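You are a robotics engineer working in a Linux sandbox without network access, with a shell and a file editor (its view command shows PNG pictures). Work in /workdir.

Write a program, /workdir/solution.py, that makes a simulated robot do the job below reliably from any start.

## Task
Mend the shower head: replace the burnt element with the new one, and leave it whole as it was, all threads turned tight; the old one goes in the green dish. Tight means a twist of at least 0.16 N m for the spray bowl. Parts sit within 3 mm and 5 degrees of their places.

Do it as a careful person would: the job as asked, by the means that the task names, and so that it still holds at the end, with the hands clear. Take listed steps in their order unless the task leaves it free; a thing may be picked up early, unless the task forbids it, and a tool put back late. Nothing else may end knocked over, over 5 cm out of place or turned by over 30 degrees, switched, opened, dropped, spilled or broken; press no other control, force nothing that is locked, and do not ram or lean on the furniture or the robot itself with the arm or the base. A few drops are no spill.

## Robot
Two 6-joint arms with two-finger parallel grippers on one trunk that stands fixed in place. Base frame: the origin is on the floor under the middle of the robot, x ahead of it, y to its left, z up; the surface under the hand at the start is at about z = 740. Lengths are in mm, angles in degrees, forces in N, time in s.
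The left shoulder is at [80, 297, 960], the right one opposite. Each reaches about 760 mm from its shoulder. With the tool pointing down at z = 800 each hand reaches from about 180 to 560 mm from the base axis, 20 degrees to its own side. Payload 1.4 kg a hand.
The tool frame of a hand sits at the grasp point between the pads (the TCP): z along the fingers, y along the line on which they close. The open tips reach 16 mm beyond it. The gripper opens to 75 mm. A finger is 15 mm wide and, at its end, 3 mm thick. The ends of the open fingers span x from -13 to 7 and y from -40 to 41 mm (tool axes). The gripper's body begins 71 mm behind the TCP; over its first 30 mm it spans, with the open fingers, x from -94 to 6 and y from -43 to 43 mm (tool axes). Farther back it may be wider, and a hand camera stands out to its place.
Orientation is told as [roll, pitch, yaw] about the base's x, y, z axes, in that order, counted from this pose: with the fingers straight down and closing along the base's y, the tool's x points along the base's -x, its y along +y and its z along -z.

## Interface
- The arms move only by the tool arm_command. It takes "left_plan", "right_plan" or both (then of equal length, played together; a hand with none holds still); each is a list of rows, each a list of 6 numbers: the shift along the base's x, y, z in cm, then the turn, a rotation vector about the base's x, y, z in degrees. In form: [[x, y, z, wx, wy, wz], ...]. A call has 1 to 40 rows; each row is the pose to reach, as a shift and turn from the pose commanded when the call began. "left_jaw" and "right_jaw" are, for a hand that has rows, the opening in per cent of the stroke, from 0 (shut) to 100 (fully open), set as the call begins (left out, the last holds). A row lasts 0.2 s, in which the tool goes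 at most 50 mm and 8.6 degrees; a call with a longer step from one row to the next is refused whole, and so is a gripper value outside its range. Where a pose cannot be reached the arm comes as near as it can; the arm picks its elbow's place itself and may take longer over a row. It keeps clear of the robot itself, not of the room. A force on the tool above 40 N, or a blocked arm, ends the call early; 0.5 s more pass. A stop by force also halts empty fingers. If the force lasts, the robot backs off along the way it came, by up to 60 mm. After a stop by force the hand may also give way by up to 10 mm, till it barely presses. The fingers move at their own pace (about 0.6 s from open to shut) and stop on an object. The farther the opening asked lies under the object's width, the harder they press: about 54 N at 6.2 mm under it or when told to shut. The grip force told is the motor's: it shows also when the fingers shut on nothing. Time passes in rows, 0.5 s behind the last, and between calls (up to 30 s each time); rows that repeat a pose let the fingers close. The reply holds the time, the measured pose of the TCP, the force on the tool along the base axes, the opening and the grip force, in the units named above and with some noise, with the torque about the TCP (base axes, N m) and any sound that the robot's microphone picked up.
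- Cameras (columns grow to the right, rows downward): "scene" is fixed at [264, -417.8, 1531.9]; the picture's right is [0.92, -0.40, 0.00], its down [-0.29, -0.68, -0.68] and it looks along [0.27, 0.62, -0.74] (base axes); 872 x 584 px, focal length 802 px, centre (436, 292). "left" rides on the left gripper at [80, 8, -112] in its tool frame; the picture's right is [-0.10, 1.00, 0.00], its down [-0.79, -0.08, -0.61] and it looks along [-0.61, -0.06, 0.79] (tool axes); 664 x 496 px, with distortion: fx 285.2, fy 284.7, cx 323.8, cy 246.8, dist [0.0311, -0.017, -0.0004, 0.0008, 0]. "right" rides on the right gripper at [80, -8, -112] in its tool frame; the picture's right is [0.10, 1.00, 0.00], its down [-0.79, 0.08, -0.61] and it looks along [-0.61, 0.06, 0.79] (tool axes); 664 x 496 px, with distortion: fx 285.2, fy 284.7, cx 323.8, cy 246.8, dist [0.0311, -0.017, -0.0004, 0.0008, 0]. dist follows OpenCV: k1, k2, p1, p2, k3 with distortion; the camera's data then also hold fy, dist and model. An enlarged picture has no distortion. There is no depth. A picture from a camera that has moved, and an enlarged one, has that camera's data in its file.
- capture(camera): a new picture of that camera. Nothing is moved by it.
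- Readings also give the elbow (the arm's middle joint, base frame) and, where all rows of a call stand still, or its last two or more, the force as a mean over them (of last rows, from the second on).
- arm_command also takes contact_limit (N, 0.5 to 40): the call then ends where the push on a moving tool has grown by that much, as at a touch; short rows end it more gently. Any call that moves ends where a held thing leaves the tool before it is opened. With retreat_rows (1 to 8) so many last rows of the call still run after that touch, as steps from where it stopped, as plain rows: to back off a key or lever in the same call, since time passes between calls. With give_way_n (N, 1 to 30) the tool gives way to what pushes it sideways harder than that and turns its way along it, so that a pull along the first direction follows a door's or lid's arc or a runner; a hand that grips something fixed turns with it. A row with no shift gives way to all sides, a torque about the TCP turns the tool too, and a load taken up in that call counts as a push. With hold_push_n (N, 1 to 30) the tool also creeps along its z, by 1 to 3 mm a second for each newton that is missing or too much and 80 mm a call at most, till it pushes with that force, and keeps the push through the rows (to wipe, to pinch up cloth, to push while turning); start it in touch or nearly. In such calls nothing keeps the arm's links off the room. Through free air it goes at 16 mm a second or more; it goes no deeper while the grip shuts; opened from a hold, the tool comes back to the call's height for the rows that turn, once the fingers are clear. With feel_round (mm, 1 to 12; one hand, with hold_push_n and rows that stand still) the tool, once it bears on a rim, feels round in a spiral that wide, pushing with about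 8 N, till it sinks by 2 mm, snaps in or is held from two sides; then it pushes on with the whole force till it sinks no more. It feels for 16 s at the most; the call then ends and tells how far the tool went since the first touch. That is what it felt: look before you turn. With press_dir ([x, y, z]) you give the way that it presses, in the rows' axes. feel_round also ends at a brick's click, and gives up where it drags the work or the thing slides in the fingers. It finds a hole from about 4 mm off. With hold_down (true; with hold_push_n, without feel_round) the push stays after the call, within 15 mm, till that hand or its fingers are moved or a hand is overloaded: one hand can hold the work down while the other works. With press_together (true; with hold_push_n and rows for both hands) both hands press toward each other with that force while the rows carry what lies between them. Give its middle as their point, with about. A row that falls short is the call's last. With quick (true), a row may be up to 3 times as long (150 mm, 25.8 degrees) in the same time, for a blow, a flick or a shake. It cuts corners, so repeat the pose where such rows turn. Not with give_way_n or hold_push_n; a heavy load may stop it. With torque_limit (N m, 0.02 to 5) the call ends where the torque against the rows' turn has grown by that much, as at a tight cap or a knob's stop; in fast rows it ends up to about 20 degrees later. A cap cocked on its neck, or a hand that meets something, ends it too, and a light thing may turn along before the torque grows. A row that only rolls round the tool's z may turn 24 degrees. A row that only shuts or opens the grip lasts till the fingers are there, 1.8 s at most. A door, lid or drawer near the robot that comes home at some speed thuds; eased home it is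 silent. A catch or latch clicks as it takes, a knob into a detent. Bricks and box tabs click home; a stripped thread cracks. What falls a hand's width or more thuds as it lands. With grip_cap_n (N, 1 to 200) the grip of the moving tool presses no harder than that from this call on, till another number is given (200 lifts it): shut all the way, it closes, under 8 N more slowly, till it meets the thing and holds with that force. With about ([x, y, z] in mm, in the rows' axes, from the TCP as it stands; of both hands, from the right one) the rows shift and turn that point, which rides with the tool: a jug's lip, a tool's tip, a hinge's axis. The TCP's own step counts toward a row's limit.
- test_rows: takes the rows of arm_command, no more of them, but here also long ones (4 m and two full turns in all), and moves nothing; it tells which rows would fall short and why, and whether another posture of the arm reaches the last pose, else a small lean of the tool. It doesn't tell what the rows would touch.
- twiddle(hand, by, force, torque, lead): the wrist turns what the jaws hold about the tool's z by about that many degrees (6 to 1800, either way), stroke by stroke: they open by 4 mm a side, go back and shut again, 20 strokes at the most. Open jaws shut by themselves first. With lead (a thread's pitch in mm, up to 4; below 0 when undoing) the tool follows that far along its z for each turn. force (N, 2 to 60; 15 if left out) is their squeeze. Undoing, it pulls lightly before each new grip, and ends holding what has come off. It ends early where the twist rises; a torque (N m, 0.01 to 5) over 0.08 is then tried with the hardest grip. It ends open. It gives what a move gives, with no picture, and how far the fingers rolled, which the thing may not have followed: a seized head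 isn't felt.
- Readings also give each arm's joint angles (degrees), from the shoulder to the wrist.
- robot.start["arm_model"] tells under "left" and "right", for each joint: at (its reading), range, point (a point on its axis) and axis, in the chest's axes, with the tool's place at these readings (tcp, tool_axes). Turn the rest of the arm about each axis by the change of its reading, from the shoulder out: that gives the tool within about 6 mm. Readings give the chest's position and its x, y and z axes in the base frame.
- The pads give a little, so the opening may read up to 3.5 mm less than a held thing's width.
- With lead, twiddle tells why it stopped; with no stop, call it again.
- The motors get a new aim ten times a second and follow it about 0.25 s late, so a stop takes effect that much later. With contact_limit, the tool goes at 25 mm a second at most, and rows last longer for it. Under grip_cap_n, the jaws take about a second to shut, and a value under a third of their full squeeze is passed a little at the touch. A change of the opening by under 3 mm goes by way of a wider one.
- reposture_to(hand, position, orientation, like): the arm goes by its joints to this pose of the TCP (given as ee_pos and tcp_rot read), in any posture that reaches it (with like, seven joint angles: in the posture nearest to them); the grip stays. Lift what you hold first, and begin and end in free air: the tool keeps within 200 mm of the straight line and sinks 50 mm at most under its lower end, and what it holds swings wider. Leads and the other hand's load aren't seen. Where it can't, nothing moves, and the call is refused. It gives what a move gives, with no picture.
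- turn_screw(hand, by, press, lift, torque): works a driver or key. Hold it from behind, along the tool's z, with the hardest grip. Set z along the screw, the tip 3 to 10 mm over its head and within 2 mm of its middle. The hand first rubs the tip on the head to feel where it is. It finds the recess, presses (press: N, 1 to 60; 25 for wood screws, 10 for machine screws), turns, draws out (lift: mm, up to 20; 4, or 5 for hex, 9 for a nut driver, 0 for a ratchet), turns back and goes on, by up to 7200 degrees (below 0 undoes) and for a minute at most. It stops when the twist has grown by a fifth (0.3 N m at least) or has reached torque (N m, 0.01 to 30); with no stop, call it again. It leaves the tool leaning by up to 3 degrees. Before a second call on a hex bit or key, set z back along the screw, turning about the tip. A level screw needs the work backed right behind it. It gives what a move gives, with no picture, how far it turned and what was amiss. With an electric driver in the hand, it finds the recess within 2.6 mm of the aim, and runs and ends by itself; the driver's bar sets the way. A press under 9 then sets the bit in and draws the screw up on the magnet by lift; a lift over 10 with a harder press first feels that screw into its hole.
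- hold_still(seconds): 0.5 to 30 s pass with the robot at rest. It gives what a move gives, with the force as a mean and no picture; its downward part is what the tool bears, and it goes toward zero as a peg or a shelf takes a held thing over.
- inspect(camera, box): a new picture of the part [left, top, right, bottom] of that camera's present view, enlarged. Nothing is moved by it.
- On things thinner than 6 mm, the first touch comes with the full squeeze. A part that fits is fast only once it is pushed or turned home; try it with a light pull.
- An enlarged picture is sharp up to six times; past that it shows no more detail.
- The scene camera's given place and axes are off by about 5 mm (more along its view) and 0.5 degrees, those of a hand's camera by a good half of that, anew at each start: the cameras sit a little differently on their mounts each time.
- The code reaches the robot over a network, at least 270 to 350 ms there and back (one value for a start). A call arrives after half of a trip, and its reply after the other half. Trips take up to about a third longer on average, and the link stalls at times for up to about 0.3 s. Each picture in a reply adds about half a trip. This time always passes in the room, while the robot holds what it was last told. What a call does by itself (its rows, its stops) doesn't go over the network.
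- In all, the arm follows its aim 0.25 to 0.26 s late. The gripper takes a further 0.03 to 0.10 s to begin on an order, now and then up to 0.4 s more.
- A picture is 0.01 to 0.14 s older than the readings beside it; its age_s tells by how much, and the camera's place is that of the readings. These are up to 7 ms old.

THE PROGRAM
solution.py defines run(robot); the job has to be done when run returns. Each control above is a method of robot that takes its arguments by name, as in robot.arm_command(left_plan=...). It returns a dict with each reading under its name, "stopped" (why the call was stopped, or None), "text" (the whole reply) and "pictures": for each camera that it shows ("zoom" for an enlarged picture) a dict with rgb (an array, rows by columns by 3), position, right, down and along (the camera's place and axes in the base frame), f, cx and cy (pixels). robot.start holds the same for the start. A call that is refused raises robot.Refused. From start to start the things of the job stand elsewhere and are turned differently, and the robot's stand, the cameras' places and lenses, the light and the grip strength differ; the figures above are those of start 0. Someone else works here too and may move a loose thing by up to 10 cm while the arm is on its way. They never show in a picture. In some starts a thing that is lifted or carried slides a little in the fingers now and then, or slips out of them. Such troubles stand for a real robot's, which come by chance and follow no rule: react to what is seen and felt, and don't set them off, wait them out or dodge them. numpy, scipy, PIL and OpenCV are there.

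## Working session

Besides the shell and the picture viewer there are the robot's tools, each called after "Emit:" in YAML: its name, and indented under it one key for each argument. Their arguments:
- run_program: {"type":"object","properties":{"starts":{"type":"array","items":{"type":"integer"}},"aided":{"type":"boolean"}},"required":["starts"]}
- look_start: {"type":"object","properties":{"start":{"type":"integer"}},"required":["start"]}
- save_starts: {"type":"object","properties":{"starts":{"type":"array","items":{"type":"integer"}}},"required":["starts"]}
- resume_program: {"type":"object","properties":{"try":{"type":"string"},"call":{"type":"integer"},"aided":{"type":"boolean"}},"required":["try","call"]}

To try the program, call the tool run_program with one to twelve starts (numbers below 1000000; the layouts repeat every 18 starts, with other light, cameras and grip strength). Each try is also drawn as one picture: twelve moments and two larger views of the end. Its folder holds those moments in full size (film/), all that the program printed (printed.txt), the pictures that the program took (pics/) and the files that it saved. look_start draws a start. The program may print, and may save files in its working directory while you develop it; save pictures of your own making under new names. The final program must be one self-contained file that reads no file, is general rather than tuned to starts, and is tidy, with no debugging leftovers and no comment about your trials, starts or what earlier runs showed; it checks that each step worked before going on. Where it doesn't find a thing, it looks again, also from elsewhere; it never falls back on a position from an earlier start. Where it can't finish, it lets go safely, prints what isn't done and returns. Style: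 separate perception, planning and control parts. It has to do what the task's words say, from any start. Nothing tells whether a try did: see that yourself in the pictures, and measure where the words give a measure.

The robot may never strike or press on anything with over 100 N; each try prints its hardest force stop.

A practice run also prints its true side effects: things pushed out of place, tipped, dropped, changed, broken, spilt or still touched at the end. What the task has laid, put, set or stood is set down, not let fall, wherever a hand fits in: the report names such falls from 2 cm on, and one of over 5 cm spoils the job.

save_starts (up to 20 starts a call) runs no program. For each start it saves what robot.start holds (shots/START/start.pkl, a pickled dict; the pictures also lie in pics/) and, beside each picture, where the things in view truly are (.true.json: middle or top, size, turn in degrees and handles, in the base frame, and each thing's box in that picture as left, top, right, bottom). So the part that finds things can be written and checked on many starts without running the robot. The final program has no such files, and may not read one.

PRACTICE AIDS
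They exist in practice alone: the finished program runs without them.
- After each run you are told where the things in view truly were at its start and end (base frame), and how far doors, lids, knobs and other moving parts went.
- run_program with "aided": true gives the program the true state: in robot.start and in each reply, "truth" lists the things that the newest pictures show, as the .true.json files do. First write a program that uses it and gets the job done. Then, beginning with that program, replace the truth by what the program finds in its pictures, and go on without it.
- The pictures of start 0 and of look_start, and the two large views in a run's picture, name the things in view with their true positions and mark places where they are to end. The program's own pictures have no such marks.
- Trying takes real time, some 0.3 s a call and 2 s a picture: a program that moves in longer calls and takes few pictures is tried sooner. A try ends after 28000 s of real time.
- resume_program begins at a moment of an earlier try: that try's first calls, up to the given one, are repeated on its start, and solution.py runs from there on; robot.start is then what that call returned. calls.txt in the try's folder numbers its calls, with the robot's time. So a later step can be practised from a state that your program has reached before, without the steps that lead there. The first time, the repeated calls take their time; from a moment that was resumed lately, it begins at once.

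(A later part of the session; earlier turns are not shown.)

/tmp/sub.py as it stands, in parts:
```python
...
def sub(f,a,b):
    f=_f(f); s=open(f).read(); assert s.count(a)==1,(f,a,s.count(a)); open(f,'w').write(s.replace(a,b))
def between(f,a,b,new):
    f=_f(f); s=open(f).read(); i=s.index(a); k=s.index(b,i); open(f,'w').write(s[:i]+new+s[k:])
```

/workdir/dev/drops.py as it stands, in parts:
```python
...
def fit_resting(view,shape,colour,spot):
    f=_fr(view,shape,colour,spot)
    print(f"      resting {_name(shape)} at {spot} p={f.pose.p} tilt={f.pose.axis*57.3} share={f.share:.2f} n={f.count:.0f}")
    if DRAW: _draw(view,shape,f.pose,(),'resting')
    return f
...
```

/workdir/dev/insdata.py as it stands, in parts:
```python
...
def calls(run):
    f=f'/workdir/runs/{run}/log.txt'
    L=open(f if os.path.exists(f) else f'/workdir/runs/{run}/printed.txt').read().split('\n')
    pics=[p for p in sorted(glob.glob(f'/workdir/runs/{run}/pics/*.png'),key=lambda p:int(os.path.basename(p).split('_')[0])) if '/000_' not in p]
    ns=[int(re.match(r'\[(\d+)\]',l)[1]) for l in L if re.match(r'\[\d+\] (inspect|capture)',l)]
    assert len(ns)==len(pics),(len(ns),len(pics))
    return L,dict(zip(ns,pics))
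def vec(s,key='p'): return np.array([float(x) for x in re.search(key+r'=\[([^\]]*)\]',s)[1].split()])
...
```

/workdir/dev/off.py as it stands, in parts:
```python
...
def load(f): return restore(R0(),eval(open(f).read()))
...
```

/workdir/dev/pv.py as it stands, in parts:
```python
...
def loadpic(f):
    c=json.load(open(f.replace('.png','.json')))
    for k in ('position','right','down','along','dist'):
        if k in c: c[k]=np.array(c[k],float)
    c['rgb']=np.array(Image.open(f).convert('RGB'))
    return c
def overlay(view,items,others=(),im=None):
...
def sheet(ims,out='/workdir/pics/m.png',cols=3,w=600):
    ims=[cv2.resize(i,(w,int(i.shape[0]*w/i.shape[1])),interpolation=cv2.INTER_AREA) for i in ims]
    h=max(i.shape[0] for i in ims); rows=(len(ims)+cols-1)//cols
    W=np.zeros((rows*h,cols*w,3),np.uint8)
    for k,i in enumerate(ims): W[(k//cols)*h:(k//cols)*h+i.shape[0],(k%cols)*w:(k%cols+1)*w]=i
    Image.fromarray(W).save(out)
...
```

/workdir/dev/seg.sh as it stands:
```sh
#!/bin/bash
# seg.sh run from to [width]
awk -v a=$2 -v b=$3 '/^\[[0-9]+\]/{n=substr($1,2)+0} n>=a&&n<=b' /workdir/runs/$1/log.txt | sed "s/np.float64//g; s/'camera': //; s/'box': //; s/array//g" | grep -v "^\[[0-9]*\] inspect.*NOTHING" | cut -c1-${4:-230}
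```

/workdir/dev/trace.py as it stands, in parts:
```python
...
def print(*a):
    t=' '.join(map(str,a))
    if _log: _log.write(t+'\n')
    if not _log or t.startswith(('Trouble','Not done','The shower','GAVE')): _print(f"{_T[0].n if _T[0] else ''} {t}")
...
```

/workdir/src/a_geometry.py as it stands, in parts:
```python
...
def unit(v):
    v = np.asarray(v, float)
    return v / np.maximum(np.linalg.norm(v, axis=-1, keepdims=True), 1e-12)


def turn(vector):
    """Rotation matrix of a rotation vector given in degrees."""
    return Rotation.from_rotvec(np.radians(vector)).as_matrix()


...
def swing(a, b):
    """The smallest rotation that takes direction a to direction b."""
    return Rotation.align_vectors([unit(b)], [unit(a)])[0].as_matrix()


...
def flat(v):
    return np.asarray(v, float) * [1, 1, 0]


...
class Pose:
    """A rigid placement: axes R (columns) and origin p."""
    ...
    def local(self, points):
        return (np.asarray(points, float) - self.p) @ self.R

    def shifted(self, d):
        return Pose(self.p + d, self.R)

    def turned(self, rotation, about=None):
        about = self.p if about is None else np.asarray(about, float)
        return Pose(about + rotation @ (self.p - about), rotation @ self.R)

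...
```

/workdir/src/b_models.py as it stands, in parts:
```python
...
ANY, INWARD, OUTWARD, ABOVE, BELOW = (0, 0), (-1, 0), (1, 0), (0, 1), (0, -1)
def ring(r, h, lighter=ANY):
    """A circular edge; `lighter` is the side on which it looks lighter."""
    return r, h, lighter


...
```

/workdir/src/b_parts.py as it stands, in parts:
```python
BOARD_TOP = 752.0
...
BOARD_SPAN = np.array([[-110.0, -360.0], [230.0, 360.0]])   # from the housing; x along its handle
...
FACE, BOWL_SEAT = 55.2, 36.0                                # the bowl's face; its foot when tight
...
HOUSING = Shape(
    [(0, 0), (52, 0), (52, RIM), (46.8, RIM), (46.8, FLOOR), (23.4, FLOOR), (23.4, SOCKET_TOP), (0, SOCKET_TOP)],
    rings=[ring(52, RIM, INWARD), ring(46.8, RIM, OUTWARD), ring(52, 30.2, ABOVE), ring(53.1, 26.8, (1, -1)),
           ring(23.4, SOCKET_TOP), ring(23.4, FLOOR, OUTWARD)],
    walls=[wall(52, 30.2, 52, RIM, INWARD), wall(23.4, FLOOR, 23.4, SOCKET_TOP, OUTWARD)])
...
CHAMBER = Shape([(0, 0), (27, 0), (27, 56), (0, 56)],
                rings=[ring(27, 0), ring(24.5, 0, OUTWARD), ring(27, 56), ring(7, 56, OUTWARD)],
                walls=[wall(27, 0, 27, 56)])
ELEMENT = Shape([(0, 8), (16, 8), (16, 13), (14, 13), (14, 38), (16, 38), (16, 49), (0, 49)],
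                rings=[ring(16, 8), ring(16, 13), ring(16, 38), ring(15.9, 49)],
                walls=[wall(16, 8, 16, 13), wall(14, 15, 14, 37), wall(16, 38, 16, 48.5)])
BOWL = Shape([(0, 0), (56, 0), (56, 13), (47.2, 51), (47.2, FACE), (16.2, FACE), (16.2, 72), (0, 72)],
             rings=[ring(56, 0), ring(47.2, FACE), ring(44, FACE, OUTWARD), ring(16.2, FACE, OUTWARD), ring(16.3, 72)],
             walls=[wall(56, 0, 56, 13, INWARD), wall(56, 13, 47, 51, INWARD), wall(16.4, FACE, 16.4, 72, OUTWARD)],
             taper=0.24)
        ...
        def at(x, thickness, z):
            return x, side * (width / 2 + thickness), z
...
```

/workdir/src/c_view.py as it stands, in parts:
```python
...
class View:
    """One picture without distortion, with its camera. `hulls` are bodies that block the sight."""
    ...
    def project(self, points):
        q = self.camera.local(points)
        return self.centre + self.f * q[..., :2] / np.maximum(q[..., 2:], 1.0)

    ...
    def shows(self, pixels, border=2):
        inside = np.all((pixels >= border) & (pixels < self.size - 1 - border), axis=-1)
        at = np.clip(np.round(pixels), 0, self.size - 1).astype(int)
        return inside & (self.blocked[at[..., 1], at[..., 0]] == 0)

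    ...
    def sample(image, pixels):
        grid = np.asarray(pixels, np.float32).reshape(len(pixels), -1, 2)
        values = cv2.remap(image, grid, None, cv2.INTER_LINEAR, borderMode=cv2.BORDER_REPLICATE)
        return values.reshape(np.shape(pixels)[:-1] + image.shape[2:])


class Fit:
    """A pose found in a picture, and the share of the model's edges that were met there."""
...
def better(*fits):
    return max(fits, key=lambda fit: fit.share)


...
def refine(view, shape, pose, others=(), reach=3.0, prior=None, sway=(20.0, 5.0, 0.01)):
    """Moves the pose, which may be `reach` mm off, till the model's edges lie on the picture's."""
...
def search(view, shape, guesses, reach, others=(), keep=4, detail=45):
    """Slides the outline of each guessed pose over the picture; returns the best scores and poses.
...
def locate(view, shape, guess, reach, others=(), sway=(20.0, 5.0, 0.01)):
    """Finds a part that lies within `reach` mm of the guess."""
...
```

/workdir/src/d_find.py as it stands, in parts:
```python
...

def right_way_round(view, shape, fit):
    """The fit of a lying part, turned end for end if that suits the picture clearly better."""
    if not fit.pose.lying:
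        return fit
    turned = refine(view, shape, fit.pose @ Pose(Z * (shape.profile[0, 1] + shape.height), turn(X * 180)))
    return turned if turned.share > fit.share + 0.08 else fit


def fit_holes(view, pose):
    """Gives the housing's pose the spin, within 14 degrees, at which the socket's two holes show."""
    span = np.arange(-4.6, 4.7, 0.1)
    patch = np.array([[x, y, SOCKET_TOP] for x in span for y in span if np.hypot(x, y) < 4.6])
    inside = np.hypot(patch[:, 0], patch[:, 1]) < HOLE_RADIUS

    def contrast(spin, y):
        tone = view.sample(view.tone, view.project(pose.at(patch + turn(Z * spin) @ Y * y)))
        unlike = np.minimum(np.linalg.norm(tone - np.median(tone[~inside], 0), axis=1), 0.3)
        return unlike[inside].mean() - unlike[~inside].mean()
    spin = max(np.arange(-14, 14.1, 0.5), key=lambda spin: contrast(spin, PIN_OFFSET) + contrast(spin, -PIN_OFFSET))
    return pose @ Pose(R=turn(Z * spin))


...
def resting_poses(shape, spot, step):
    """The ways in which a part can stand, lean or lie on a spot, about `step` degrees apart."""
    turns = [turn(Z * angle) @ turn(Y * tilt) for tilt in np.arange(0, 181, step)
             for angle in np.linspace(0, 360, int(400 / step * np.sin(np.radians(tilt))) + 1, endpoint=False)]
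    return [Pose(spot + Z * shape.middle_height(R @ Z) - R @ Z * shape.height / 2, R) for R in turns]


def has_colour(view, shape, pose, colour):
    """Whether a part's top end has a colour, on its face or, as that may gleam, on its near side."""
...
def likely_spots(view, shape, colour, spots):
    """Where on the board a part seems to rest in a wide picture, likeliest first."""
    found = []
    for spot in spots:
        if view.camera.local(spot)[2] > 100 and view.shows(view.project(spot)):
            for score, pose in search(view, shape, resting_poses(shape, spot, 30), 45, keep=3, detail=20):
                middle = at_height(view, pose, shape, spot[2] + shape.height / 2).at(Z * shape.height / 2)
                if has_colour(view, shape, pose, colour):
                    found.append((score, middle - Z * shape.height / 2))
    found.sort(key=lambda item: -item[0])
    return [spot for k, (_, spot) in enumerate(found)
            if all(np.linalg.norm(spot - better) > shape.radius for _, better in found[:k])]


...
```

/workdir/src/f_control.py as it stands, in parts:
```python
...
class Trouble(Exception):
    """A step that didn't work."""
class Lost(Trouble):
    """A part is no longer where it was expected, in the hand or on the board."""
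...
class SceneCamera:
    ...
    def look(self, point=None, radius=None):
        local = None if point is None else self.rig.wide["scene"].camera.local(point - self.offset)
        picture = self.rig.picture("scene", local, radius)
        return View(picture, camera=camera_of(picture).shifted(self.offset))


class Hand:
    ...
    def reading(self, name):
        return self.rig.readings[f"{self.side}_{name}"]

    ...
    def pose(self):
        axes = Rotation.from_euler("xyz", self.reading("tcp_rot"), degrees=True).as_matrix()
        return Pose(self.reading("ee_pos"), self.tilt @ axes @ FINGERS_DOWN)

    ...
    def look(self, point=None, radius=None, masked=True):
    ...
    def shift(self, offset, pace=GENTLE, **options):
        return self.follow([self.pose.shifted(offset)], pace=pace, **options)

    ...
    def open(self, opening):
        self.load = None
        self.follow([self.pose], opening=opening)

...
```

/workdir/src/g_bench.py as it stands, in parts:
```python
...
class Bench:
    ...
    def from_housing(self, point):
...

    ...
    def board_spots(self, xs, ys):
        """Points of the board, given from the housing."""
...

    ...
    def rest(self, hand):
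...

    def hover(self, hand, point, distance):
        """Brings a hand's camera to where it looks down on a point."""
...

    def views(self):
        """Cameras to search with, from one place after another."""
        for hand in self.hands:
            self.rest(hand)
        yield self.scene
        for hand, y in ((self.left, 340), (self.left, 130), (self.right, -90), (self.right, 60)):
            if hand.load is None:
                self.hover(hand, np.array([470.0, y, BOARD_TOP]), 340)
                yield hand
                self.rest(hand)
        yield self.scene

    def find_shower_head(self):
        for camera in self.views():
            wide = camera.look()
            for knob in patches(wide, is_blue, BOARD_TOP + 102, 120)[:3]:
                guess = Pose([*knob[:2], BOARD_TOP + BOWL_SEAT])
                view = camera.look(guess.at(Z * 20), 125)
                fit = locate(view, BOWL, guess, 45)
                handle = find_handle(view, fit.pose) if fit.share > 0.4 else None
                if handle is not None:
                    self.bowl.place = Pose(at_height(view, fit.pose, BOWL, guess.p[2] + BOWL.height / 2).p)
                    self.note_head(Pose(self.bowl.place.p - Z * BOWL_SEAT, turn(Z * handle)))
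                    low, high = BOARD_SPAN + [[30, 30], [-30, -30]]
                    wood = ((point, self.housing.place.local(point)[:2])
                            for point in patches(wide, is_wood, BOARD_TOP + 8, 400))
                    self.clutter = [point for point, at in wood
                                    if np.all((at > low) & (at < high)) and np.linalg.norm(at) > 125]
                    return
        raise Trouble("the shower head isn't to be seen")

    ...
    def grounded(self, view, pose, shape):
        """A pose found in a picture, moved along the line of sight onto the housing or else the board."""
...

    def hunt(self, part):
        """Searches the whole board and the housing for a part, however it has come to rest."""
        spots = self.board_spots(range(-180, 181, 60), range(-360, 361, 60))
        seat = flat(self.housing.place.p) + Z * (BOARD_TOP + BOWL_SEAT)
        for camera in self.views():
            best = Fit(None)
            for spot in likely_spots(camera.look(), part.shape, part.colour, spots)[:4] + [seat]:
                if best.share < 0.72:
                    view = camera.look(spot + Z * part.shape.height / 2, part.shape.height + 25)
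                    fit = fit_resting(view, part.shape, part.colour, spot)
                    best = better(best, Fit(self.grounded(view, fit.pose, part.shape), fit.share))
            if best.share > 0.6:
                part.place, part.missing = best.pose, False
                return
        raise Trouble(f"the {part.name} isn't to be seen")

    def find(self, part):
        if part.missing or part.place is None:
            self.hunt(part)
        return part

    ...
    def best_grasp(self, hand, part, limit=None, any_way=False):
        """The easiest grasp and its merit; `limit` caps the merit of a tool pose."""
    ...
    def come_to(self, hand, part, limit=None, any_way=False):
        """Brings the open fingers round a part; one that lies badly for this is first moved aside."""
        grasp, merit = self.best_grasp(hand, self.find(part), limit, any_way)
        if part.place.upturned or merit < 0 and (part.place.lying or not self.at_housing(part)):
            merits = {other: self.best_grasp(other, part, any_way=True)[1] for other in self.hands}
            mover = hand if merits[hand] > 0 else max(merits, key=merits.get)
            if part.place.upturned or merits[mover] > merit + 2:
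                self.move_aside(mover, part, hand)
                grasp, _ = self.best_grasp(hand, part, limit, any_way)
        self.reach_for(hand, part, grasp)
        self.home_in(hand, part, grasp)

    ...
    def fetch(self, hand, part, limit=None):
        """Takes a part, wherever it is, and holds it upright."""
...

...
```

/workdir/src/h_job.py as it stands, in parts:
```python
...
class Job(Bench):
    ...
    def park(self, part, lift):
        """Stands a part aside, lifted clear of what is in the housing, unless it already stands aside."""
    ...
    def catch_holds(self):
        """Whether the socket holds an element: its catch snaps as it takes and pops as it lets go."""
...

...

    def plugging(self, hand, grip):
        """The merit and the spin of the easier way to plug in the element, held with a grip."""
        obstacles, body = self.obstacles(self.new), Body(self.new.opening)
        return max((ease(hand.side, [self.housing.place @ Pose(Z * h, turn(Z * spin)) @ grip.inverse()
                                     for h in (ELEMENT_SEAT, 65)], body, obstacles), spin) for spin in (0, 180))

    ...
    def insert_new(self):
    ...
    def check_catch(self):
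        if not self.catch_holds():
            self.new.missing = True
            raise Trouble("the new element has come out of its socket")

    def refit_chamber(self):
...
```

View /workdir/pics/m.png

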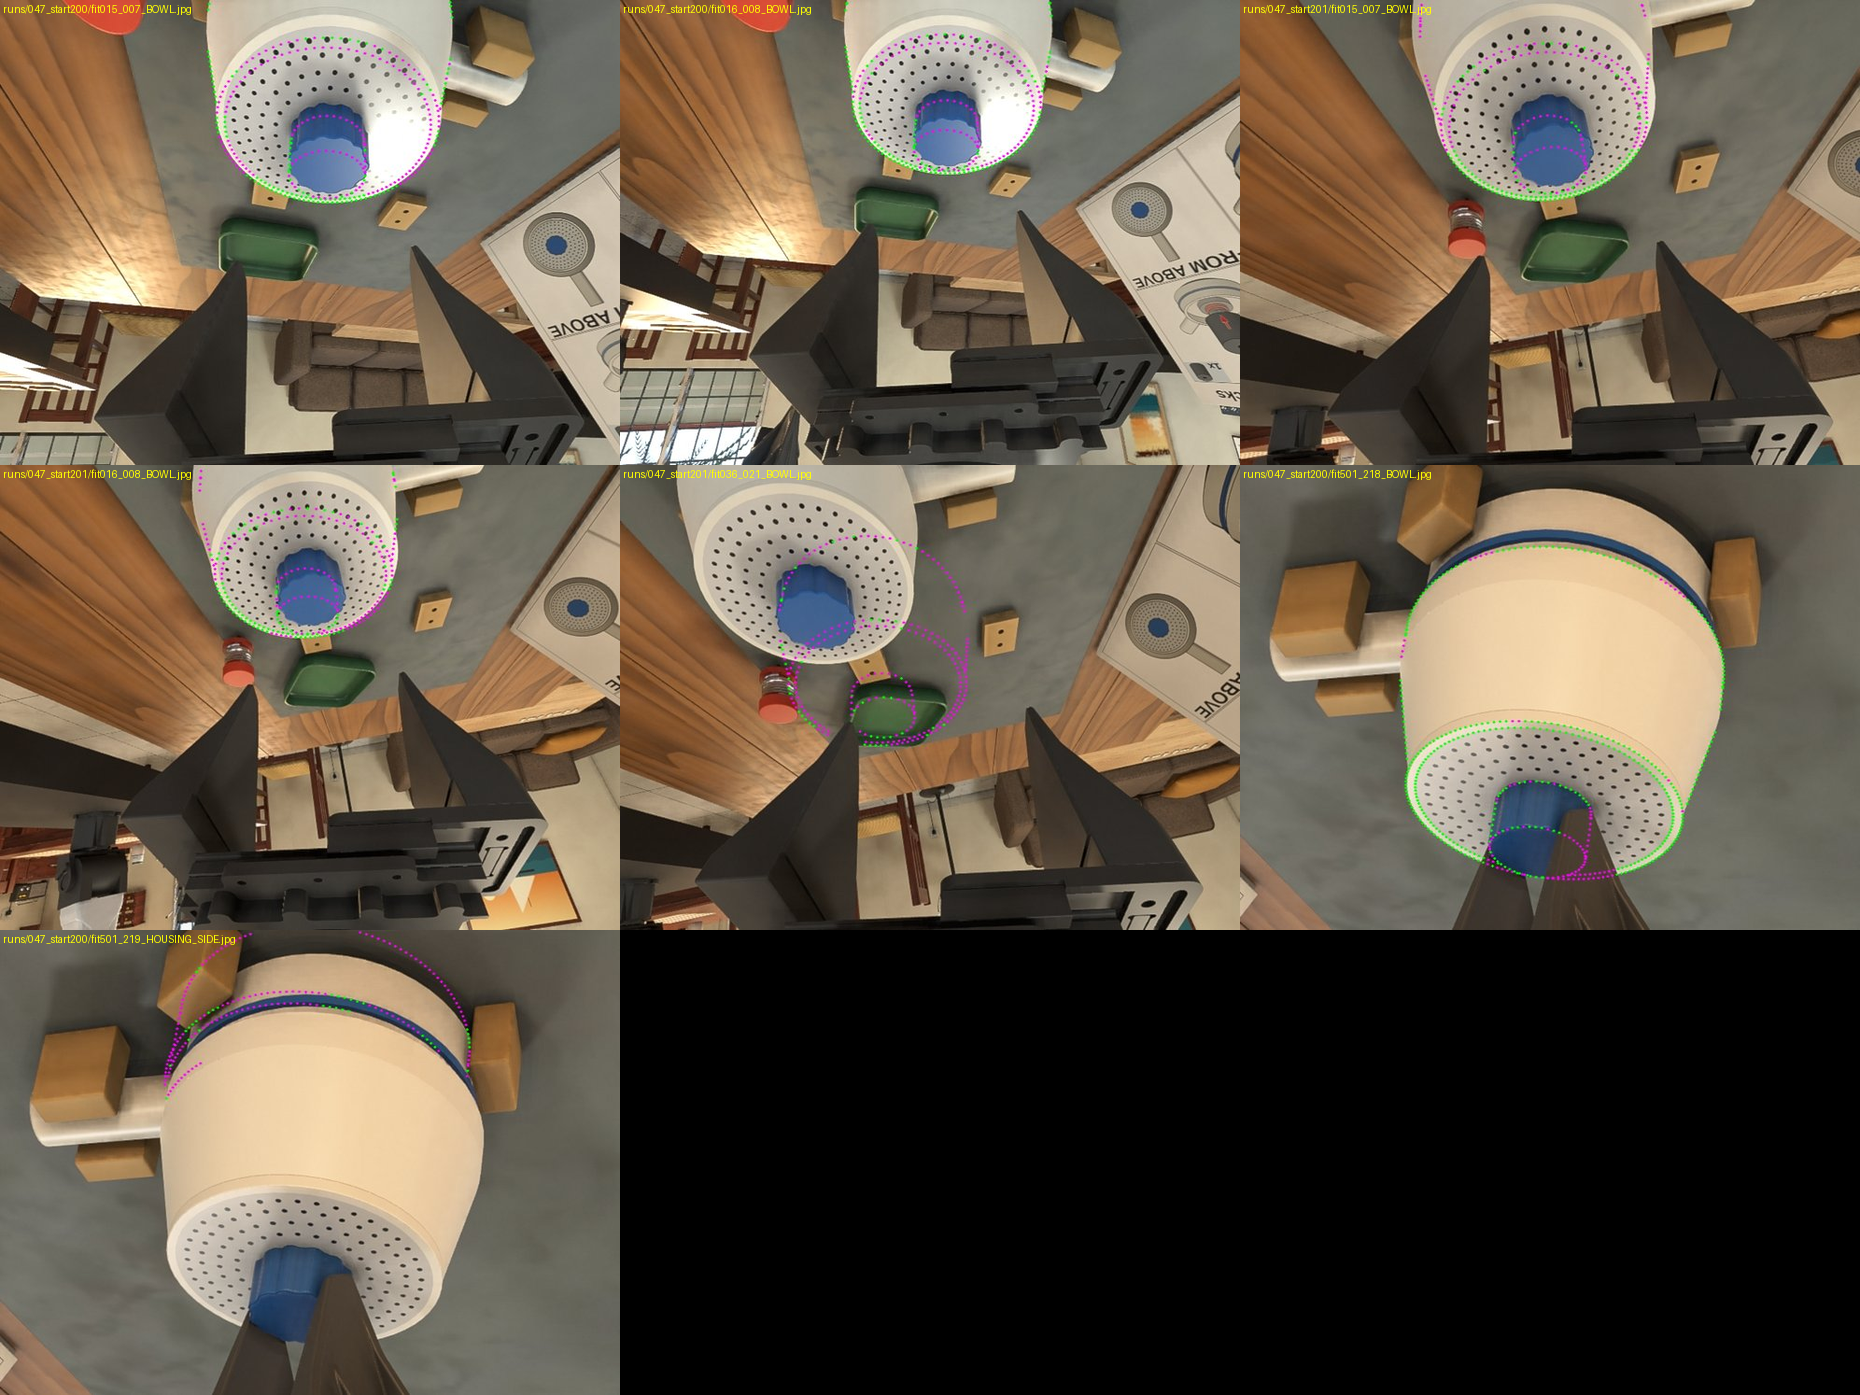

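```bash
cd /workdir && dev/seg.sh 047_start200 384 514 200 | grep -A3 "inspect {'right" | grep -v "^--" | cut -c1-170| tail -60; dev/seg.sh 047_start200 498 514 170
```

```text
[390] inspect {'right', [158, 27, 487, 273]}
      fit shape p=[513.  221.5 738.4] d=[-13.7 -18.5 -23.5] tilt=[ 4.5  0.7 57.1] yaw=0.6 share=0.74 n=260
[391] inspect {'right', [244, 66, 409, 189]}
      fit shape p=[534.1 224.7 746.4] d=[-0.   0.  -0.2] tilt=[-0.   0.1 57.3] yaw=0.6 share=0.65 n=451
    best_grasp ('left', 'spray bowl', (Grasp(yaw=(17.45907515985412), lean=np.int64(32), hold=None, aside=0.0), 8.25))
[392] t=1105.9 arm_ left 18 [446.8 -26.6 -85.1  17.4 -21.6 -41.3] {'left_jaw': 100.0} -> p=[612.1, 472.2, 879.4] r=[-0.1, -32.3, 17.4] F=[-5.5, -1.1, -0.7] Tz=-0.02 w=74.
[409] inspect {'right', [188, 51, 458, 254]}
      fit BOWL p=[531.8 227.8 858.2] d=[-2.1  2.8  0. ] tilt=[ 0.9 -0.4 57.3] yaw=0.0 share=0.87 n=224
      dots p=[532.  228.2 858.3] tilt=[ 0.7 -0.6] yaw=28.2 share=0.81 n=83
      fit HOUSING_SIDE p=[533.8 225.4 746.7] d=[-0.1  0.4  0.2] tilt=[-0.  -0.  57.3] yaw=0.6 share=0.54 n=209
[412] inspect {'right', [209, 63, 438, 234]}
      fit BOWL p=[534.6 226.5 848.2] d=[0.7 1.5 1.3] tilt=[ 0.3 -0.6 57.3] yaw=0.0 share=0.90 n=279
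      dots p=[534.6 226.5 848.3] tilt=[ 0.2 -0.7] yaw=28.4 share=0.98 n=101
      fit HOUSING_SIDE p=[533.7 225.6 746.7] d=[-0.2  0.6  0.2] tilt=[-0.  -0.  57.3] yaw=0.6 share=0.55 n=235
[415] inspect {'right', [210, 64, 437, 234]}
      fit BOWL p=[533.7 226.5 846.2] d=[-0.2  1.5  0.1] tilt=[ 0.1 -0.6 57.3] yaw=0.0 share=0.89 n=283
      dots p=[533.7 226.5 846.3] tilt=[-0.  -0.8] yaw=28.4 share=0.96 n=102
      fit HOUSING_SIDE p=[533.7 225.6 746.7] d=[-0.2  0.6  0.2] tilt=[-0.  -0.  57.3] yaw=0.6 share=0.54 n=230
[418] inspect {'right', [233, 67, 418, 205]}
      fit BOWL p=[534.5 225.6 805.2] d=[0.6 0.6 0.1] tilt=[-0.  -0.4 57.3] yaw=-0.0 share=0.80 n=334
      dots p=[534.5 225.6 805.4] tilt=[-0.1 -0.5] yaw=28.9 share=0.98 n=106
      fit HOUSING_SIDE p=[533.6 225.6 746.8] d=[-0.3  0.6  0.4] tilt=[-0.  -0.  57.3] yaw=0.6 share=0.51 n=165
[421] inspect {'right', [237, 68, 414, 200]}
      fit BOWL p=[533.5 225.8 797.7] d=[-0.4  0.8  0.2] tilt=[ 0.  -0.4 57.3] yaw=0.0 share=0.75 n=326
      dots p=[533.5 225.6 798. ] tilt=[-0.1 -0.5] yaw=29.0 share=0.97 n=105
      fit HOUSING_SIDE p=[533.6 225.5 746.8] d=[-0.3  0.5  0.3] tilt=[-0.   0.  57.3] yaw=0.6 share=0.54 n=133
[424] inspect {'right', [241, 68, 410, 195]}
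      fit BOWL p=[534.1 226.2 790. ] d=[ 0.2  1.2 -0.4] tilt=[ 0.2 -0.2 57.3] yaw=0.0 share=0.72 n=331
      dots p=[534.  225.9 790.3] tilt=[ 0.1 -0.3] yaw=-30.7 share=0.98 n=105
      fit HOUSING_SIDE p=[534.  225.7 746.8] d=[0.1 0.7 0.4] tilt=[ 0.  -0.  57.3] yaw=0.6 share=0.60 n=127
[426] inspect {'right', [243, 70, 408, 193]}
      fit BOWL p=[534.8 226.4 790.6] d=[0.9 1.4 1.2] tilt=[ 1.7  0.9 57.3] yaw=-0.0 share=0.75 n=346
      dots p=[534.7 226.2 790.9] tilt=[1.6 0.8] yaw=24.9 share=0.91 n=98
      fit HOUSING_SIDE p=[535.1 226.  748.5] d=[1.2 1.  2. ] tilt=[ 0.1  0.1 57.3] yaw=0.6 share=0.48 n=108
[471] inspect {'right', [244, 71, 405, 191]}
      fit BOWL p=[531.5 227.9 785.9] d=[-2.4  3.   0.4] tilt=[-0.  -0.2 57.3] yaw=-0.0 share=0.72 n=346
      dots p=[531.5 227.8 786.1] tilt=[-0.1 -0.4] yaw=26.5 share=0.91 n=97
      fit HOUSING_SIDE p=[531.5 227.5 747.2] d=[-2.4  2.5  0.7] tilt=[-0.1  0.  57.3] yaw=0.6 share=0.55 n=108
[481] inspect {'right', [245, 72, 404, 190]}
      fit BOWL p=[531.6 228.  784.9] d=[-2.3  3.   0.4] tilt=[-0.1 -0.1 57.3] yaw=-0.0 share=0.71 n=349
      dots p=[531.5 227.9 785.1] tilt=[-0.2 -0.3] yaw=27.0 share=0.91 n=97
      fit HOUSING_SIDE p=[531.5 227.5 747.2] d=[-2.4  2.5  0.8] tilt=[-0.1  0.  57.3] yaw=0.6 share=0.58 n=105
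[491] inspect {'right', [245, 72, 403, 190]}
      fit BOWL p=[531.6 228.  783.9] d=[-2.3  3.   0.5] tilt=[ 0.  -0.2 57.3] yaw=0.0 share=0.70 n=346
      dots p=[531.6 228.  784.2] tilt=[-0.1 -0.4] yaw=27.5 share=0.92 n=98
      fit HOUSING_SIDE p=[531.5 227.6 747.2] d=[-2.4  2.6  0.8] tilt=[-0.   0.  57.3] yaw=0.6 share=0.57 n=97
[501] inspect {'right', [246, 71, 403, 188]}
      fit BOWL p=[532.  227.8 782.5] d=[-1.9  2.8  0. ] tilt=[-0.   0.1 57.3] yaw=0.0 share=0.71 n=353
      dots p=[532.  227.8 782.7] tilt=[-0.1 -0.1] yaw=-27.6 share=0.93 n=99
      fit HOUSING_SIDE p=[535.7 225.1 747.3] d=[1.8 0.1 0.9] tilt=[ 0.   0.  57.3] yaw=0.6 share=0.14 n=27
[498] inspect {'left', [126, 36, 510, 323]}
      fit BOWL p=[524.4 237.6 794.1] d=[ 0.3  0.4 -0.1] tilt=[ 0.1  0.2 57.3] yaw=-91.7 share=0.77 n=283
      dots p=[524.3 237.6 794.3] tilt=[-0. -0.] yaw=-91.7 share=0.92 n=86
[499] t=1369.8 arm_ left 2 [0. 0. 0. 0. 0. 0.] {'grip_cap_n': 40.0, 'left_jaw': 0.0} -> p=[521.8, 233.6, 869.7] r=[-3.4, -33.7, 54.4] F=[-4.8, 1.4, 1.0] Tz=0.01 w=32.9 g=
      TRUE [('spray bowl', [525.0, 241.0, 825.0], 28.0, 0)]
    take ('spray bowl', 118, None)
[500] t=1376.2 arm_ left 26 [  -0.4   13.2   -1.6    7.4   -1.3 -120.4] {'torque_limit': 0.25} -> p=[523.3, 247.5, 869.2] r=[3.8, -33.4, -64.8] F=[2.8, 0.7, 2.9] Tz=-0.23
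[501] inspect {'right', [246, 71, 403, 188]}
      fit BOWL p=[532.  227.8 782.5] d=[-1.9  2.8  0. ] tilt=[-0.   0.1 57.3] yaw=0.0 share=0.71 n=353
      dots p=[532.  227.8 782.7] tilt=[-0.1 -0.1] yaw=-27.6 share=0.93 n=99
      fit HOUSING_SIDE p=[535.7 225.1 747.3] d=[1.8 0.1 0.9] tilt=[ 0.   0.  57.3] yaw=0.6 share=0.14 n=27
      TRUE [('spray bowl', [525.0, 242.0, 824.0], -87.0, 0), ('shower housing', [556.0, 241.0, 774.0], -91.0, 0)]
    bowl_height ((36.3), 2, None)
[502] t=1379.5 arm_ left 2 [0. 0. 0. 0. 0. 0.] {'left_jaw': 76.0} -> p=[521.3, 247.6, 867.6] r=[3.0, -33.4, -63.4] F=[3.5, 1.0, 0.1] Tz=-0.03 w=57.2 g=0.1 
[503] t=1384.2 arm_ left 19 [ 0.3 -3.4 20.4 -0.2 -0.4 54.1]  -> p=[522.6, 243.9, 890.7] r=[3.5, -33.6, -9.5] F=[-0.3, 0.6, 1.0] Tz=-0.02 w=57.2 g=0.1 
[504] inspect {'left', [125, 10, 500, 291]}
      fit BOWL p=[525.  240.  795.6] d=[-0.8 -3.6  1.9] tilt=[-0.1 -0.5 57.3] yaw=153.0 share=0.80 n=334
      dots p=[525.  240.  795.8] tilt=[-0.2 -0.5] yaw=153.5 share=1.00 n=104
[505] t=1387.8 arm_ left 8 [ -2.6  -4.  -18.   -2.6  -1.4   0. ]  -> p=[519.9, 242.2, 873.0] r=[1.7, -35.1, -8.1] F=[-0.4, -1.2, 1.2] Tz=0.0 w=57.2 g=0.0 
[506] inspect {'left', [123, 37, 504, 322]}
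      fit BOWL p=[525.  240.9 796.1] d=[0.3 1.6 0.2] tilt=[ 0.2  0.1 57.3] yaw=153.5 share=0.79 n=297
      dots p=[525.  240.9 796.2] tilt=[-0.   0.1] yaw=153.7 share=0.98 n=91
[507] t=1391.2 arm_ left 2 [0. 0. 0. 0. 0. 0.] {'grip_cap_n': 40.0, 'left_jaw': 0.0} -> p=[520.0, 241.7, 872.4] r=[1.2, -35.1, -7.9] F=[0.5, -0.8, 5.7] Tz=-0.03 w=33.0 g=
      TRUE [('spray bowl', [525.0, 241.0, 824.0], -86.0, 0)]
    take ('spray bowl', 2, None)
[508] t=1392.4 arm_ left 2 [ 0.   0.2  0.   0.  -0.  -2.5]  -> p=[520.3, 242.6, 872.4] r=[1.0, -35.1, -8.4] F=[-4.7, -1.2, 5.2] Tz=0.28 w=33.0 g=35.9 
[509] t=1393.7 arm_ left 2 [ 0.   0.2  0.   0.   0.  -2.5]  -> p=[520.2, 243.6, 872.7] r=[0.9, -35.3, -10.8] F=[0.5, -1.7, 5.6] Tz=0.31 w=33.0 g=35.5 
[510] t=1394.9 arm_ left 2 [ 0.   0.2  0.  -0.   0.  -2.5]  -> p=[520.7, 243.5, 872.8] r=[1.0, -35.1, -12.9] F=[-6.7, 0.2, 1.7] Tz=0.33 w=33.0 g=36.5 
[511] t=1396.1 arm_ left 2 [ 0.   0.2  0.   0.  -0.  -2.5]  -> p=[520.7, 244.1, 872.9] r=[0.5, -35.4, -13.7] F=[0.3, -2.7, 3.0] Tz=0.66 w=33.0 g=36.4 
[512] t=1397.6 arm_ left 2 [0. 0. 0. 0. 0. 0.] {'left_jaw': 76.0} -> p=[521.8, 241.6, 873.4] r=[0.7, -35.7, -16.8] F=[-1.3, -0.2, 1.1] Tz=0.0 w=56.9 g=0.2 
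[513] t=1399.2 arm_ left 4 [ 0.  0. 45.  0.  0.  0.]  -> p=[522.4, 241.4, 915.2] r=[0.7, -35.9, -16.8] F=[1.0, -0.8, -1.0] Tz=0.01 w=56.9 g=0.1 
[514] t=1400.6 hold left   {'seconds': 0.5} -> p=[521.9, 241.5, 915.6] r=[0.7, -35.8, -16.8] F=[2.1, -0.9, -1.5] Tz=0.03 w=56.9 g=0.0 
=== checkpoint refit_bowl at call 514
##### withdraw t=1400.6 undone=-4
```

```bash
cd /workdir && export OMP_NUM_THREADS=1 OPENBLAS_NUM_THREADS=1 && cat > dev/t_first.py <<'E'
exec(open('/workdir/dev/insdata.py').read().split("if __name__")[0])
SH={'BOWL':BOWL,'CHAMBER':CHAMBER,'ELEMENT':ELEMENT,'HOUSING':HOUSING}
if sys.argv[1]=='collect':
    C=[]
    for run in sorted(os.listdir('runs')):
        if not run.startswith(('041','047')): continue
        try: L,P=calls(run)
        except Exception: continue
        for i,l in enumerate(L[:-1]):
            m=re.match(r"\[(\d+)\] inspect.*'(left|right)'.*\[(\d+), (\d+), (\d+), (\d+)\]",l)
            f=re.match(r"\s+fit (\w+) ",L[i+1])
            if m and f and f[1] in SH and int(m[5])-int(m[3])>335 and 'jaw' in L[i-1] and '100.0' in L[i-1]:
                sh=SH[f[1]]; v=View(loadpic(P[int(m[1])]))
                g=Pose(vec(L[i+1],' p'),swing(Z,unit(vec(L[i+1],'tilt'))))
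                s=unit(g.p-v.camera.p)
                best=better(*[locate(v,sh,g.shifted(s*d),20,sway=(30,8,.01)) for d in (-25,0,25)])
                if best.share>.6: C.append((run,int(m[1]),f[1],P[int(m[1])],best.pose.p,best.pose.R))
    pickle.dump(C,open('/tmp/first.pkl','wb')); print(len(C),{k:sum(c[2]==k for c in C) for k in SH})
else:
    if len(sys.argv)>3: exec(open(sys.argv[3]).read())
    C=pickle.load(open('/tmp/first.pkl','rb')); rng=np.random.default_rng(0); t=time.time(); res={k:[] for k in SH}
    for run,n,nm,pic,p,R in C[::int(sys.argv[2])]:
        v=View(loadpic(pic)); true=Pose(p,R); sh=SH[nm]
        for k in range(2):
            d=rng.normal(0,1,3)*[18,18,8]; d*=min(1,42/np.linalg.norm(d))
            g=true.turned(turn(rng.normal(0,1,3)*[3.5,3.5,0]),v.camera.p+unit(p-v.camera.p)*140).shifted(d)
            f=locate(v,sh,g,48); res[nm].append(np.linalg.norm(f.pose.at(Z*sh.height/2)-true.at(Z*sh.height/2))<3)
    print({k:(sum(r),len(r)) for k,r in res.items()},round(time.time()-t))
E
timeout 550 python dev/t_first.py collect
```

```text
165 {'BOWL': 52, 'CHAMBER': 63, 'ELEMENT': 50, 'HOUSING': 0}
```

```bash
cd /workdir && export OMP_NUM_THREADS=1 OPENBLAS_NUM_THREADS=1 && cat > /tmp/lb.py <<'E'
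def locate(view, shape, guess, reach, others=(), sway=(20.0, 5.0, 0.01)):
    sight = unit(guess.at(Z * shape.height / 2) - view.camera.p)
    depths = np.linspace(-1, 1, 5 if reach<30 else 11) * min(reach, 15.0 if reach<30 else 36)
    starts = search(view, shape, [guess.shifted(sight * d) for d in depths], reach, others)
    fits = [refine(view, shape, start, others, 3.0, guess, sway) for _, start in starts]
    best = max(fits, key=lambda fit: fit.count)
    return refine(view, shape, best.pose, others, 1.5, guess, sway)
E
cat > /tmp/lc.py <<'E'
def locate(view, shape, guess, reach, others=(), sway=(20.0, 5.0, 0.01)):
    best = Fit(guess)
    for _ in range(3):
        centre = best.pose
        sight = unit(centre.at(Z * shape.height / 2) - view.camera.p)
        depths = np.linspace(-1, 1, 5) * min(reach, 15.0)
        starts = search(view, shape, [centre.shifted(sight * d) for d in depths], reach, others)
        fits = [refine(view, shape, start, others, 3.0, guess, sway) for _, start in starts]
        best = max(fits, key=lambda fit: fit.count)
        if best.share>0.6: break
    return refine(view, shape, best.pose, others, 1.5, guess, sway)
E
cat > /tmp/ld.py <<'E'
def locate(view, shape, guess, reach, others=(), sway=(20.0, 5.0, 0.01)):
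    sight = unit(guess.at(Z * shape.height / 2) - view.camera.p)
    depths = np.linspace(-0.8, 0.8, 5 + 2 * int(reach / 15)) * reach
    starts = search(view, shape, [guess.shifted(sight * d) for d in depths], reach, others, keep=4+int(reach/12))
    fits = [refine(view, shape, start, others, 3.0, guess, sway) for _, start in starts]
    best = max(fits, key=lambda fit: fit.count)
    return refine(view, shape, best.pose, others, 1.5, guess, sway)
E
(timeout 280 python dev/t_first.py t 2; timeout 280 python dev/t_first.py t 2 /tmp/lb.py) > /tmp/o1 & (timeout 280 python dev/t_first.py t 2 /tmp/lc.py;  timeout 280 python dev/t_first.py t 2 /tmp/ld.py) > /tmp/o2; wait; cat /tmp/o1 /tmp/o2
```

```text
{'BOWL': (np.int64(34), 54), 'CHAMBER': (np.int64(46), 60), 'ELEMENT': (np.int64(39), 52), 'HOUSING': (0, 0)} 70
{'BOWL': (np.int64(33), 54), 'CHAMBER': (np.int64(54), 60), 'ELEMENT': (np.int64(45), 52), 'HOUSING': (0, 0)} 69
{'BOWL': (np.int64(49), 54), 'CHAMBER': (np.int64(55), 60), 'ELEMENT': (np.int64(49), 52), 'HOUSING': (0, 0)} 87
{'BOWL': (np.int64(37), 54), 'CHAMBER': (np.int64(54), 60), 'ELEMENT': (np.int64(46), 52), 'HOUSING': (0, 0)} 92
```

```bash
cd /workdir && export OMP_NUM_THREADS=1 OPENBLAS_NUM_THREADS=1 && mk(){ cat > /tmp/$1.py <<E
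def locate(view, shape, guess, reach, others=(), sway=(20.0, 5.0, 0.01)):
    best = Fit(guess)
    for _ in range(3):
        if best.share < $2:
            sight = unit(best.pose.at(Z * shape.height / 2) - view.camera.p)
            depths = np.linspace(-1, 1, $3) * min(reach, $4)
            starts = search(view, shape, [best.pose.shifted(sight * d) for d in depths], reach, others)
            fits = [refine(view, shape, start, others, $5, guess, sway) for _, start in starts]
            best = max(best, *fits, key=lambda fit: fit.count)
    return refine(view, shape, best.pose, others, 1.5, guess, sway)
E
}; mk l1 0.65 7 24.0 3.0; mk l2 0.65 5 15.0 "3.0+reach/16"; mk l3 0.65 7 24.0 "3.0+reach/16"; mk l4 0.7 7 30.0 "3.0+reach/10"
(timeout 280 python dev/t_first.py t 2 /tmp/l1.py; timeout 280 python dev/t_first.py t 2 /tmp/l2.py) > /tmp/o1 & (timeout 280 python dev/t_first.py t 2 /tmp/l3.py;  timeout 280 python dev/t_first.py t 2 /tmp/l4.py) > /tmp/o2; wait; cat /tmp/o1 /tmp/o2
```

```text
{'BOWL': (np.int64(49), 54), 'CHAMBER': (np.int64(57), 60), 'ELEMENT': (np.int64(49), 52), 'HOUSING': (0, 0)} 81
{'BOWL': (np.int64(50), 54), 'CHAMBER': (np.int64(57), 60), 'ELEMENT': (np.int64(49), 52), 'HOUSING': (0, 0)} 83
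{'BOWL': (np.int64(52), 54), 'CHAMBER': (np.int64(57), 60), 'ELEMENT': (np.int64(52), 52), 'HOUSING': (0, 0)} 77
{'BOWL': (np.int64(53), 54), 'CHAMBER': (np.int64(57), 60), 'ELEMENT': (np.int64(51), 52), 'HOUSING': (0, 0)} 81
```

```bash
cd /workdir && export OMP_NUM_THREADS=1 OPENBLAS_NUM_THREADS=1 && cp -r src /tmp/src_047 && cat /tmp/sub.py && cat dev/t_rest.py && cat > /tmp/e.py <<'E'
exec(open('/tmp/sub.py').read())
s=open('/workdir/src/c_view.py').read()
s=s[:s.index('def locate(')]+'''def locate(view, shape, guess, reach, others=(), sway=(20.0, 5.0, 0.01)):
    """Finds a part that lies within `reach` mm of the guess; a poor fit is the start of a further search."""
    best = Fit(guess)
    for _ in range(3):
        if best.share < 0.65:
            sight = unit(best.pose.at(Z * shape.height / 2) - view.camera.p)
            depths = np.linspace(-1, 1, 7) * min(reach, 24.0)
            starts = search(view, shape, [best.pose.shifted(sight * d) for d in depths], reach, others)
            fits = [refine(view, shape, start, others, 3 + reach / 16, guess, sway) for _, start in starts]
            best = max(best, *fits, key=lambda fit: fit.count)
    return refine(view, shape, best.pose, others, 1.5, guess, sway)
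'''
open('/workdir/src/c_view.py','w').write(s)
sub('p','ring(24.5, 0, OUTWARD)','ring(23.5, 0, OUTWARD)')
between('d','def right_way_round(','def fit_holes(','''def chamber_reversed(view, pose):
    """Whether the chamber shows its mouth where the pose has its lid with the dark spot, or the reverse."""
    eye = pose.local(view.camera.p) - Z * CHAMBER.height / 2
    lid_expected = eye[2] > 0
    circle = np.array([turn(Z * angle) @ X for angle in range(0, 360, 24)])
    pixels = view.project(pose.at([circle * r + Z * CHAMBER.height * lid_expected for r in (3.5, 11, 19, 25.5)]))
    if abs(eye[2]) - CHAMBER.height / 2 < 0.07 * np.hypot(*eye[:2]) or not view.shows(pixels[:2]).all():
        return False
    spot, around, inside, rim = view.sample(view.tone, pixels).mean(2)
    dark_spot = np.percentile(around - spot, 20)
    return dark_spot < 0.1 and np.median(rim - inside) > 0.06 if lid_expected else dark_spot > 0.2


def right_way_round(view, shape, fit):
    """The fit, turned end for end where the picture clearly asks for it."""
    turned = fit.pose @ Pose(Z * (shape.profile[0, 1] + shape.height), turn(X * 180))
    if shape is CHAMBER and chamber_reversed(view, fit.pose):
        return refine(view, shape, turned)
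    if shape is ELEMENT and fit.pose.lying:
        other = refine(view, shape, turned)
        return other if other.share > fit.share + 0.08 else fit
    return fit


''')
sub('d','view.shows(view.project(spot)):','view.shows(view.project(spot + Z * shape.height / 2), -30):')
between('g','    def views(self):','    def find_shower_head','''    def views(self, last_place=None):
        """Cameras to search with, from one place after another."""
        for hand in self.hands:
            self.rest(hand)
        yield self.scene
        lookouts = [(450, y, 400) for y in (340, 130, -90, 20)]
        if last_place:
            lookouts.insert(0, (min(last_place.p[0], 560), last_place.p[1], 300))
        for x, y, distance in lookouts:
            hand = self.left if y > 30 else self.right
            if hand.load is None:
                self.hover(hand, np.array([x, y, BOARD_TOP]), distance)
                yield hand
                self.rest(hand)
        yield self.scene

''')
between('g','    def hunt(self, part):','    def find(self, part):','''    def before_card(self, point):
        """Whether a point lies short of the card, whose drawings look like the parts."""
        return self.housing.place.local(point)[0] < BOARD_SPAN[1, 0] - 15

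    def hunt(self, part):
        """Searches the whole board and the housing for a part, however it has come to rest."""
        spots = self.board_spots(range(-180, 181, 60), range(-360, 361, 60))
        seat = flat(self.housing.place.p) + Z * (BOARD_TOP + BOWL_SEAT)
        best = Fit(None)
        for number, camera in enumerate(self.views(part.place)):
            likely = [spot for spot in likely_spots(camera.look(), part.shape, part.colour, spots)
                      if self.before_card(spot) and self.from_housing(spot) > 30]
            for spot in likely[:2] + [seat] + likely[2:5]:
                if best.share < 0.72:
                    view = camera.look(spot + Z * part.shape.height / 2, part.shape.height + 25)
                    fit = fit_resting(view, part.shape, part.colour, spot)
                    place = self.grounded(view, fit.pose, part.shape)
                    best = better(best, Fit(place, fit.share * self.before_card(place.at(Z * part.shape.height / 2))))
            if best.share > max(0.72 - 0.04 * number, 0.6):
                part.place, part.missing = best.pose, False
                return
        raise Trouble(f"the {part.name} isn't to be seen")

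''')
sub('g','''                grasp, _ = self.best_grasp(hand, part, limit, any_way)
        self.reach_for''','''                grasp, merit = self.best_grasp(hand, part, limit, any_way)
        if merit < -40:
            part.missing = True
            raise Lost(f"the {part.name} seems to lie out of reach")
        self.reach_for''')
sub('h','''            else:
                return

    def plugging''','''            else:
                return
            if hand.reading("wrist_force")[2] > 8.5:
                hand.shift(Z * 30)
                raise Trouble(f"the {hand.load.name} catches on something")

    def plugging''')
sub('h','''        if not self.catch_holds():
            self.park(chamber, 66)
            self.insert_new()
        self.fetch(hand, chamber)''','''        if hand.load is chamber or not self.catch_holds():
            self.park(chamber, 66)
            self.insert_new()
        self.fetch(hand, chamber)''')
E
python /tmp/e.py && python build.py dev/drops.py && awk 'length>120' src/*.py
```

```text
def _f(f): return f if '/' in f else '/workdir/src/'+{'a':'a_geometry','b':'b_models','p':'b_parts','c':'c_view','d':'d_find','e':'e_plan','f':'f_control','g':'g_bench','h':'h_job'}[f]+'.py'
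def sub(f,a,b):
    f=_f(f); s=open(f).read(); assert s.count(a)==1,(f,a,s.count(a)); open(f,'w').write(s.replace(a,b))
def between(f,a,b,new):
    f=_f(f); s=open(f).read(); i=s.index(a); k=s.index(b,i); open(f,'w').write(s[:i]+new+s[k:])
"""replays every logged zoom of a hunt through the present fit_resting"""
exec(open('/workdir/dev/insdata.py').read().split("if __name__")[0])
runs=sys.argv[1].split(','); only=sys.argv[2] if len(sys.argv)>2 else ''
ims=[]
for run in sorted(os.listdir('runs')):
    if not run.startswith(tuple(runs)): continue
    try: L,P=calls(run)
    except Exception: continue
    n=0;k=0;step=''
    for i,l in enumerate(L):
        m=re.match(r'\[(\d+)\] (.*)',l)
        if m: n=int(m[1])
        if l.startswith('#####'): step=l.split()[1]
        m=re.match(r'\s+resting (\w+) at',l)
        if m and only in m[1]:
            k+=1
            if k>14: break
            sh=globals()[m[1]]; col={'BOWL':is_blue,'CHAMBER':is_dull}.get(m[1], is_dull if step=='discard_burnt' else is_red)
            v=View(loadpic(P[n])); cam=re.search(r"'camera': '(\w+)'",L[i-1])[1]
            spot=vec(l.replace(' at ',' at='),'at')
            t=time.time(); f=fit_resting(v,sh,col,spot)
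            old=float(re.search(r'share=(\S+)',l)[1]); ot=angle_between(vec(l,'tilt'),Z)
            print(f"{run} {n} {cam:5} {m[1]:7} old {old:.2f} tilt {ot:3.0f} | new {f.share:.2f} tilt {f.pose.tilt:3.0f} n {f.count:.0f} mid {f.pose.at(Z*sh.height/2)} {time.time()-t:.1f}s",'*' if (f.share>.55)!=(old>.55) or (f.share>.55 and abs(ot-f.pose.tilt)>8) else '',flush=True)
            if f.share>.45: ims.append(overlay(v,[(sh,f.pose)]))
if ims: sheet(ims[:16],cols=4,w=480)
```

```bash
cd /workdir && export OMP_NUM_THREADS=1 OPENBLAS_NUM_THREADS=1 && cat > /tmp/v.py <<'E'
exec(open('/workdir/dev/insdata.py').read().split("if __name__")[0])
L,P=calls('047_start208')
spots=[np.array([475+x,190+y,752.]) for x in range(-180,181,60) for y in range(-360,361,60)]
for n in (112,119):
    print(n,np.round(likely_spots(View(loadpic(P[n])),CHAMBER,is_dull,spots)[:9])[:,:2].tolist())
L,P=calls('047_start201')
ims=[]
for n,spot in ((20,[519.7,81.6,752]),(24,[515.6,74.9,788])):
    v=View(loadpic(P[n])); spot=np.array(spot)
    S=search(v,BOWL,resting_poses(BOWL,spot,15),30,keep=40,detail=25)
    print([(round(s,2),round(p.tilt)) for s,p in S])
    f=locate(v,BOWL,Pose([515.6,74.9,788]),30); print(f.share,f.pose.p,has_colour(v,BOWL,f.pose,is_blue))
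    ims+=[overlay(v,[(BOWL,f.pose)]),overlay(v,[(BOWL,fit_resting(v,BOWL,is_blue,spot).pose)])]
sheet(ims,cols=2,w=700)
E
timeout 500 python /tmp/v.py
```

```text
112 [[397.0, 197.0], [471.0, 173.0], [397.0, -73.0], [497.0, 180.0], [396.0, 227.0], [556.0, 220.0], [397.0, 257.0], [675.0, 366.0], [675.0, 395.0]]
119 [[740.0, 59.0], [716.0, 77.0], [614.0, 397.0], [460.0, 171.0], [474.0, 196.0], [738.0, 330.0], [446.0, 551.0], [415.0, 321.0], [529.0, 212.0]]
[(0.7, 120), (0.69, 120), (0.69, 135), (0.69, 135), (0.68, 135), (0.67, 150), (0.67, 150), (0.65, 150), (0.62, 120), (0.61, 90), (0.6, 135), (0.59, 120), (0.59, 166), (0.59, 150), (0.59, 135), (0.56, 105), (0.55, 1), (0.55, 135), (0.55, 150), (0.55, 150), (0.55, 120), (0.55, 120), (0.54, 120), (0.54, 151), (0.54, 165), (0.54, 120), (0.53, 150), (0.53, 105), (0.53, 135), (0.53, 90), (0.52, 150), (0.52, 165), (0.52, 105), (0.52, 135), (0.51, 150), (0.51, 135), (0.51, 120), (0.51, 135), (0.51, 120), (0.51, 90)]
0.5490151047706604 [522.25  83.71 777.05] True
[(0.68, 121), (0.67, 136), (0.67, 121), (0.66, 136), (0.66, 136), (0.65, 151), (0.64, 151), (0.63, 151), (0.62, 120), (0.62, 136), (0.6, 120), (0.58, 91), (0.57, 106), (0.57, 150), (0.55, 165), (0.55, 0), (0.54, 135), (0.54, 166), (0.53, 150), (0.53, 120), (0.53, 120), (0.52, 91), (0.52, 120), (0.52, 164), (0.52, 166), (0.52, 135), (0.52, 150), (0.52, 76), (0.51, 120), (0.51, 105), (0.51, 121), (0.5, 120), (0.5, 165), (0.5, 150), (0.5, 120), (0.5, 120), (0.49, 91), (0.49, 135), (0.49, 135), (0.49, 166)]
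0.5597995519638062 [522.19  83.6  777.16] True
```

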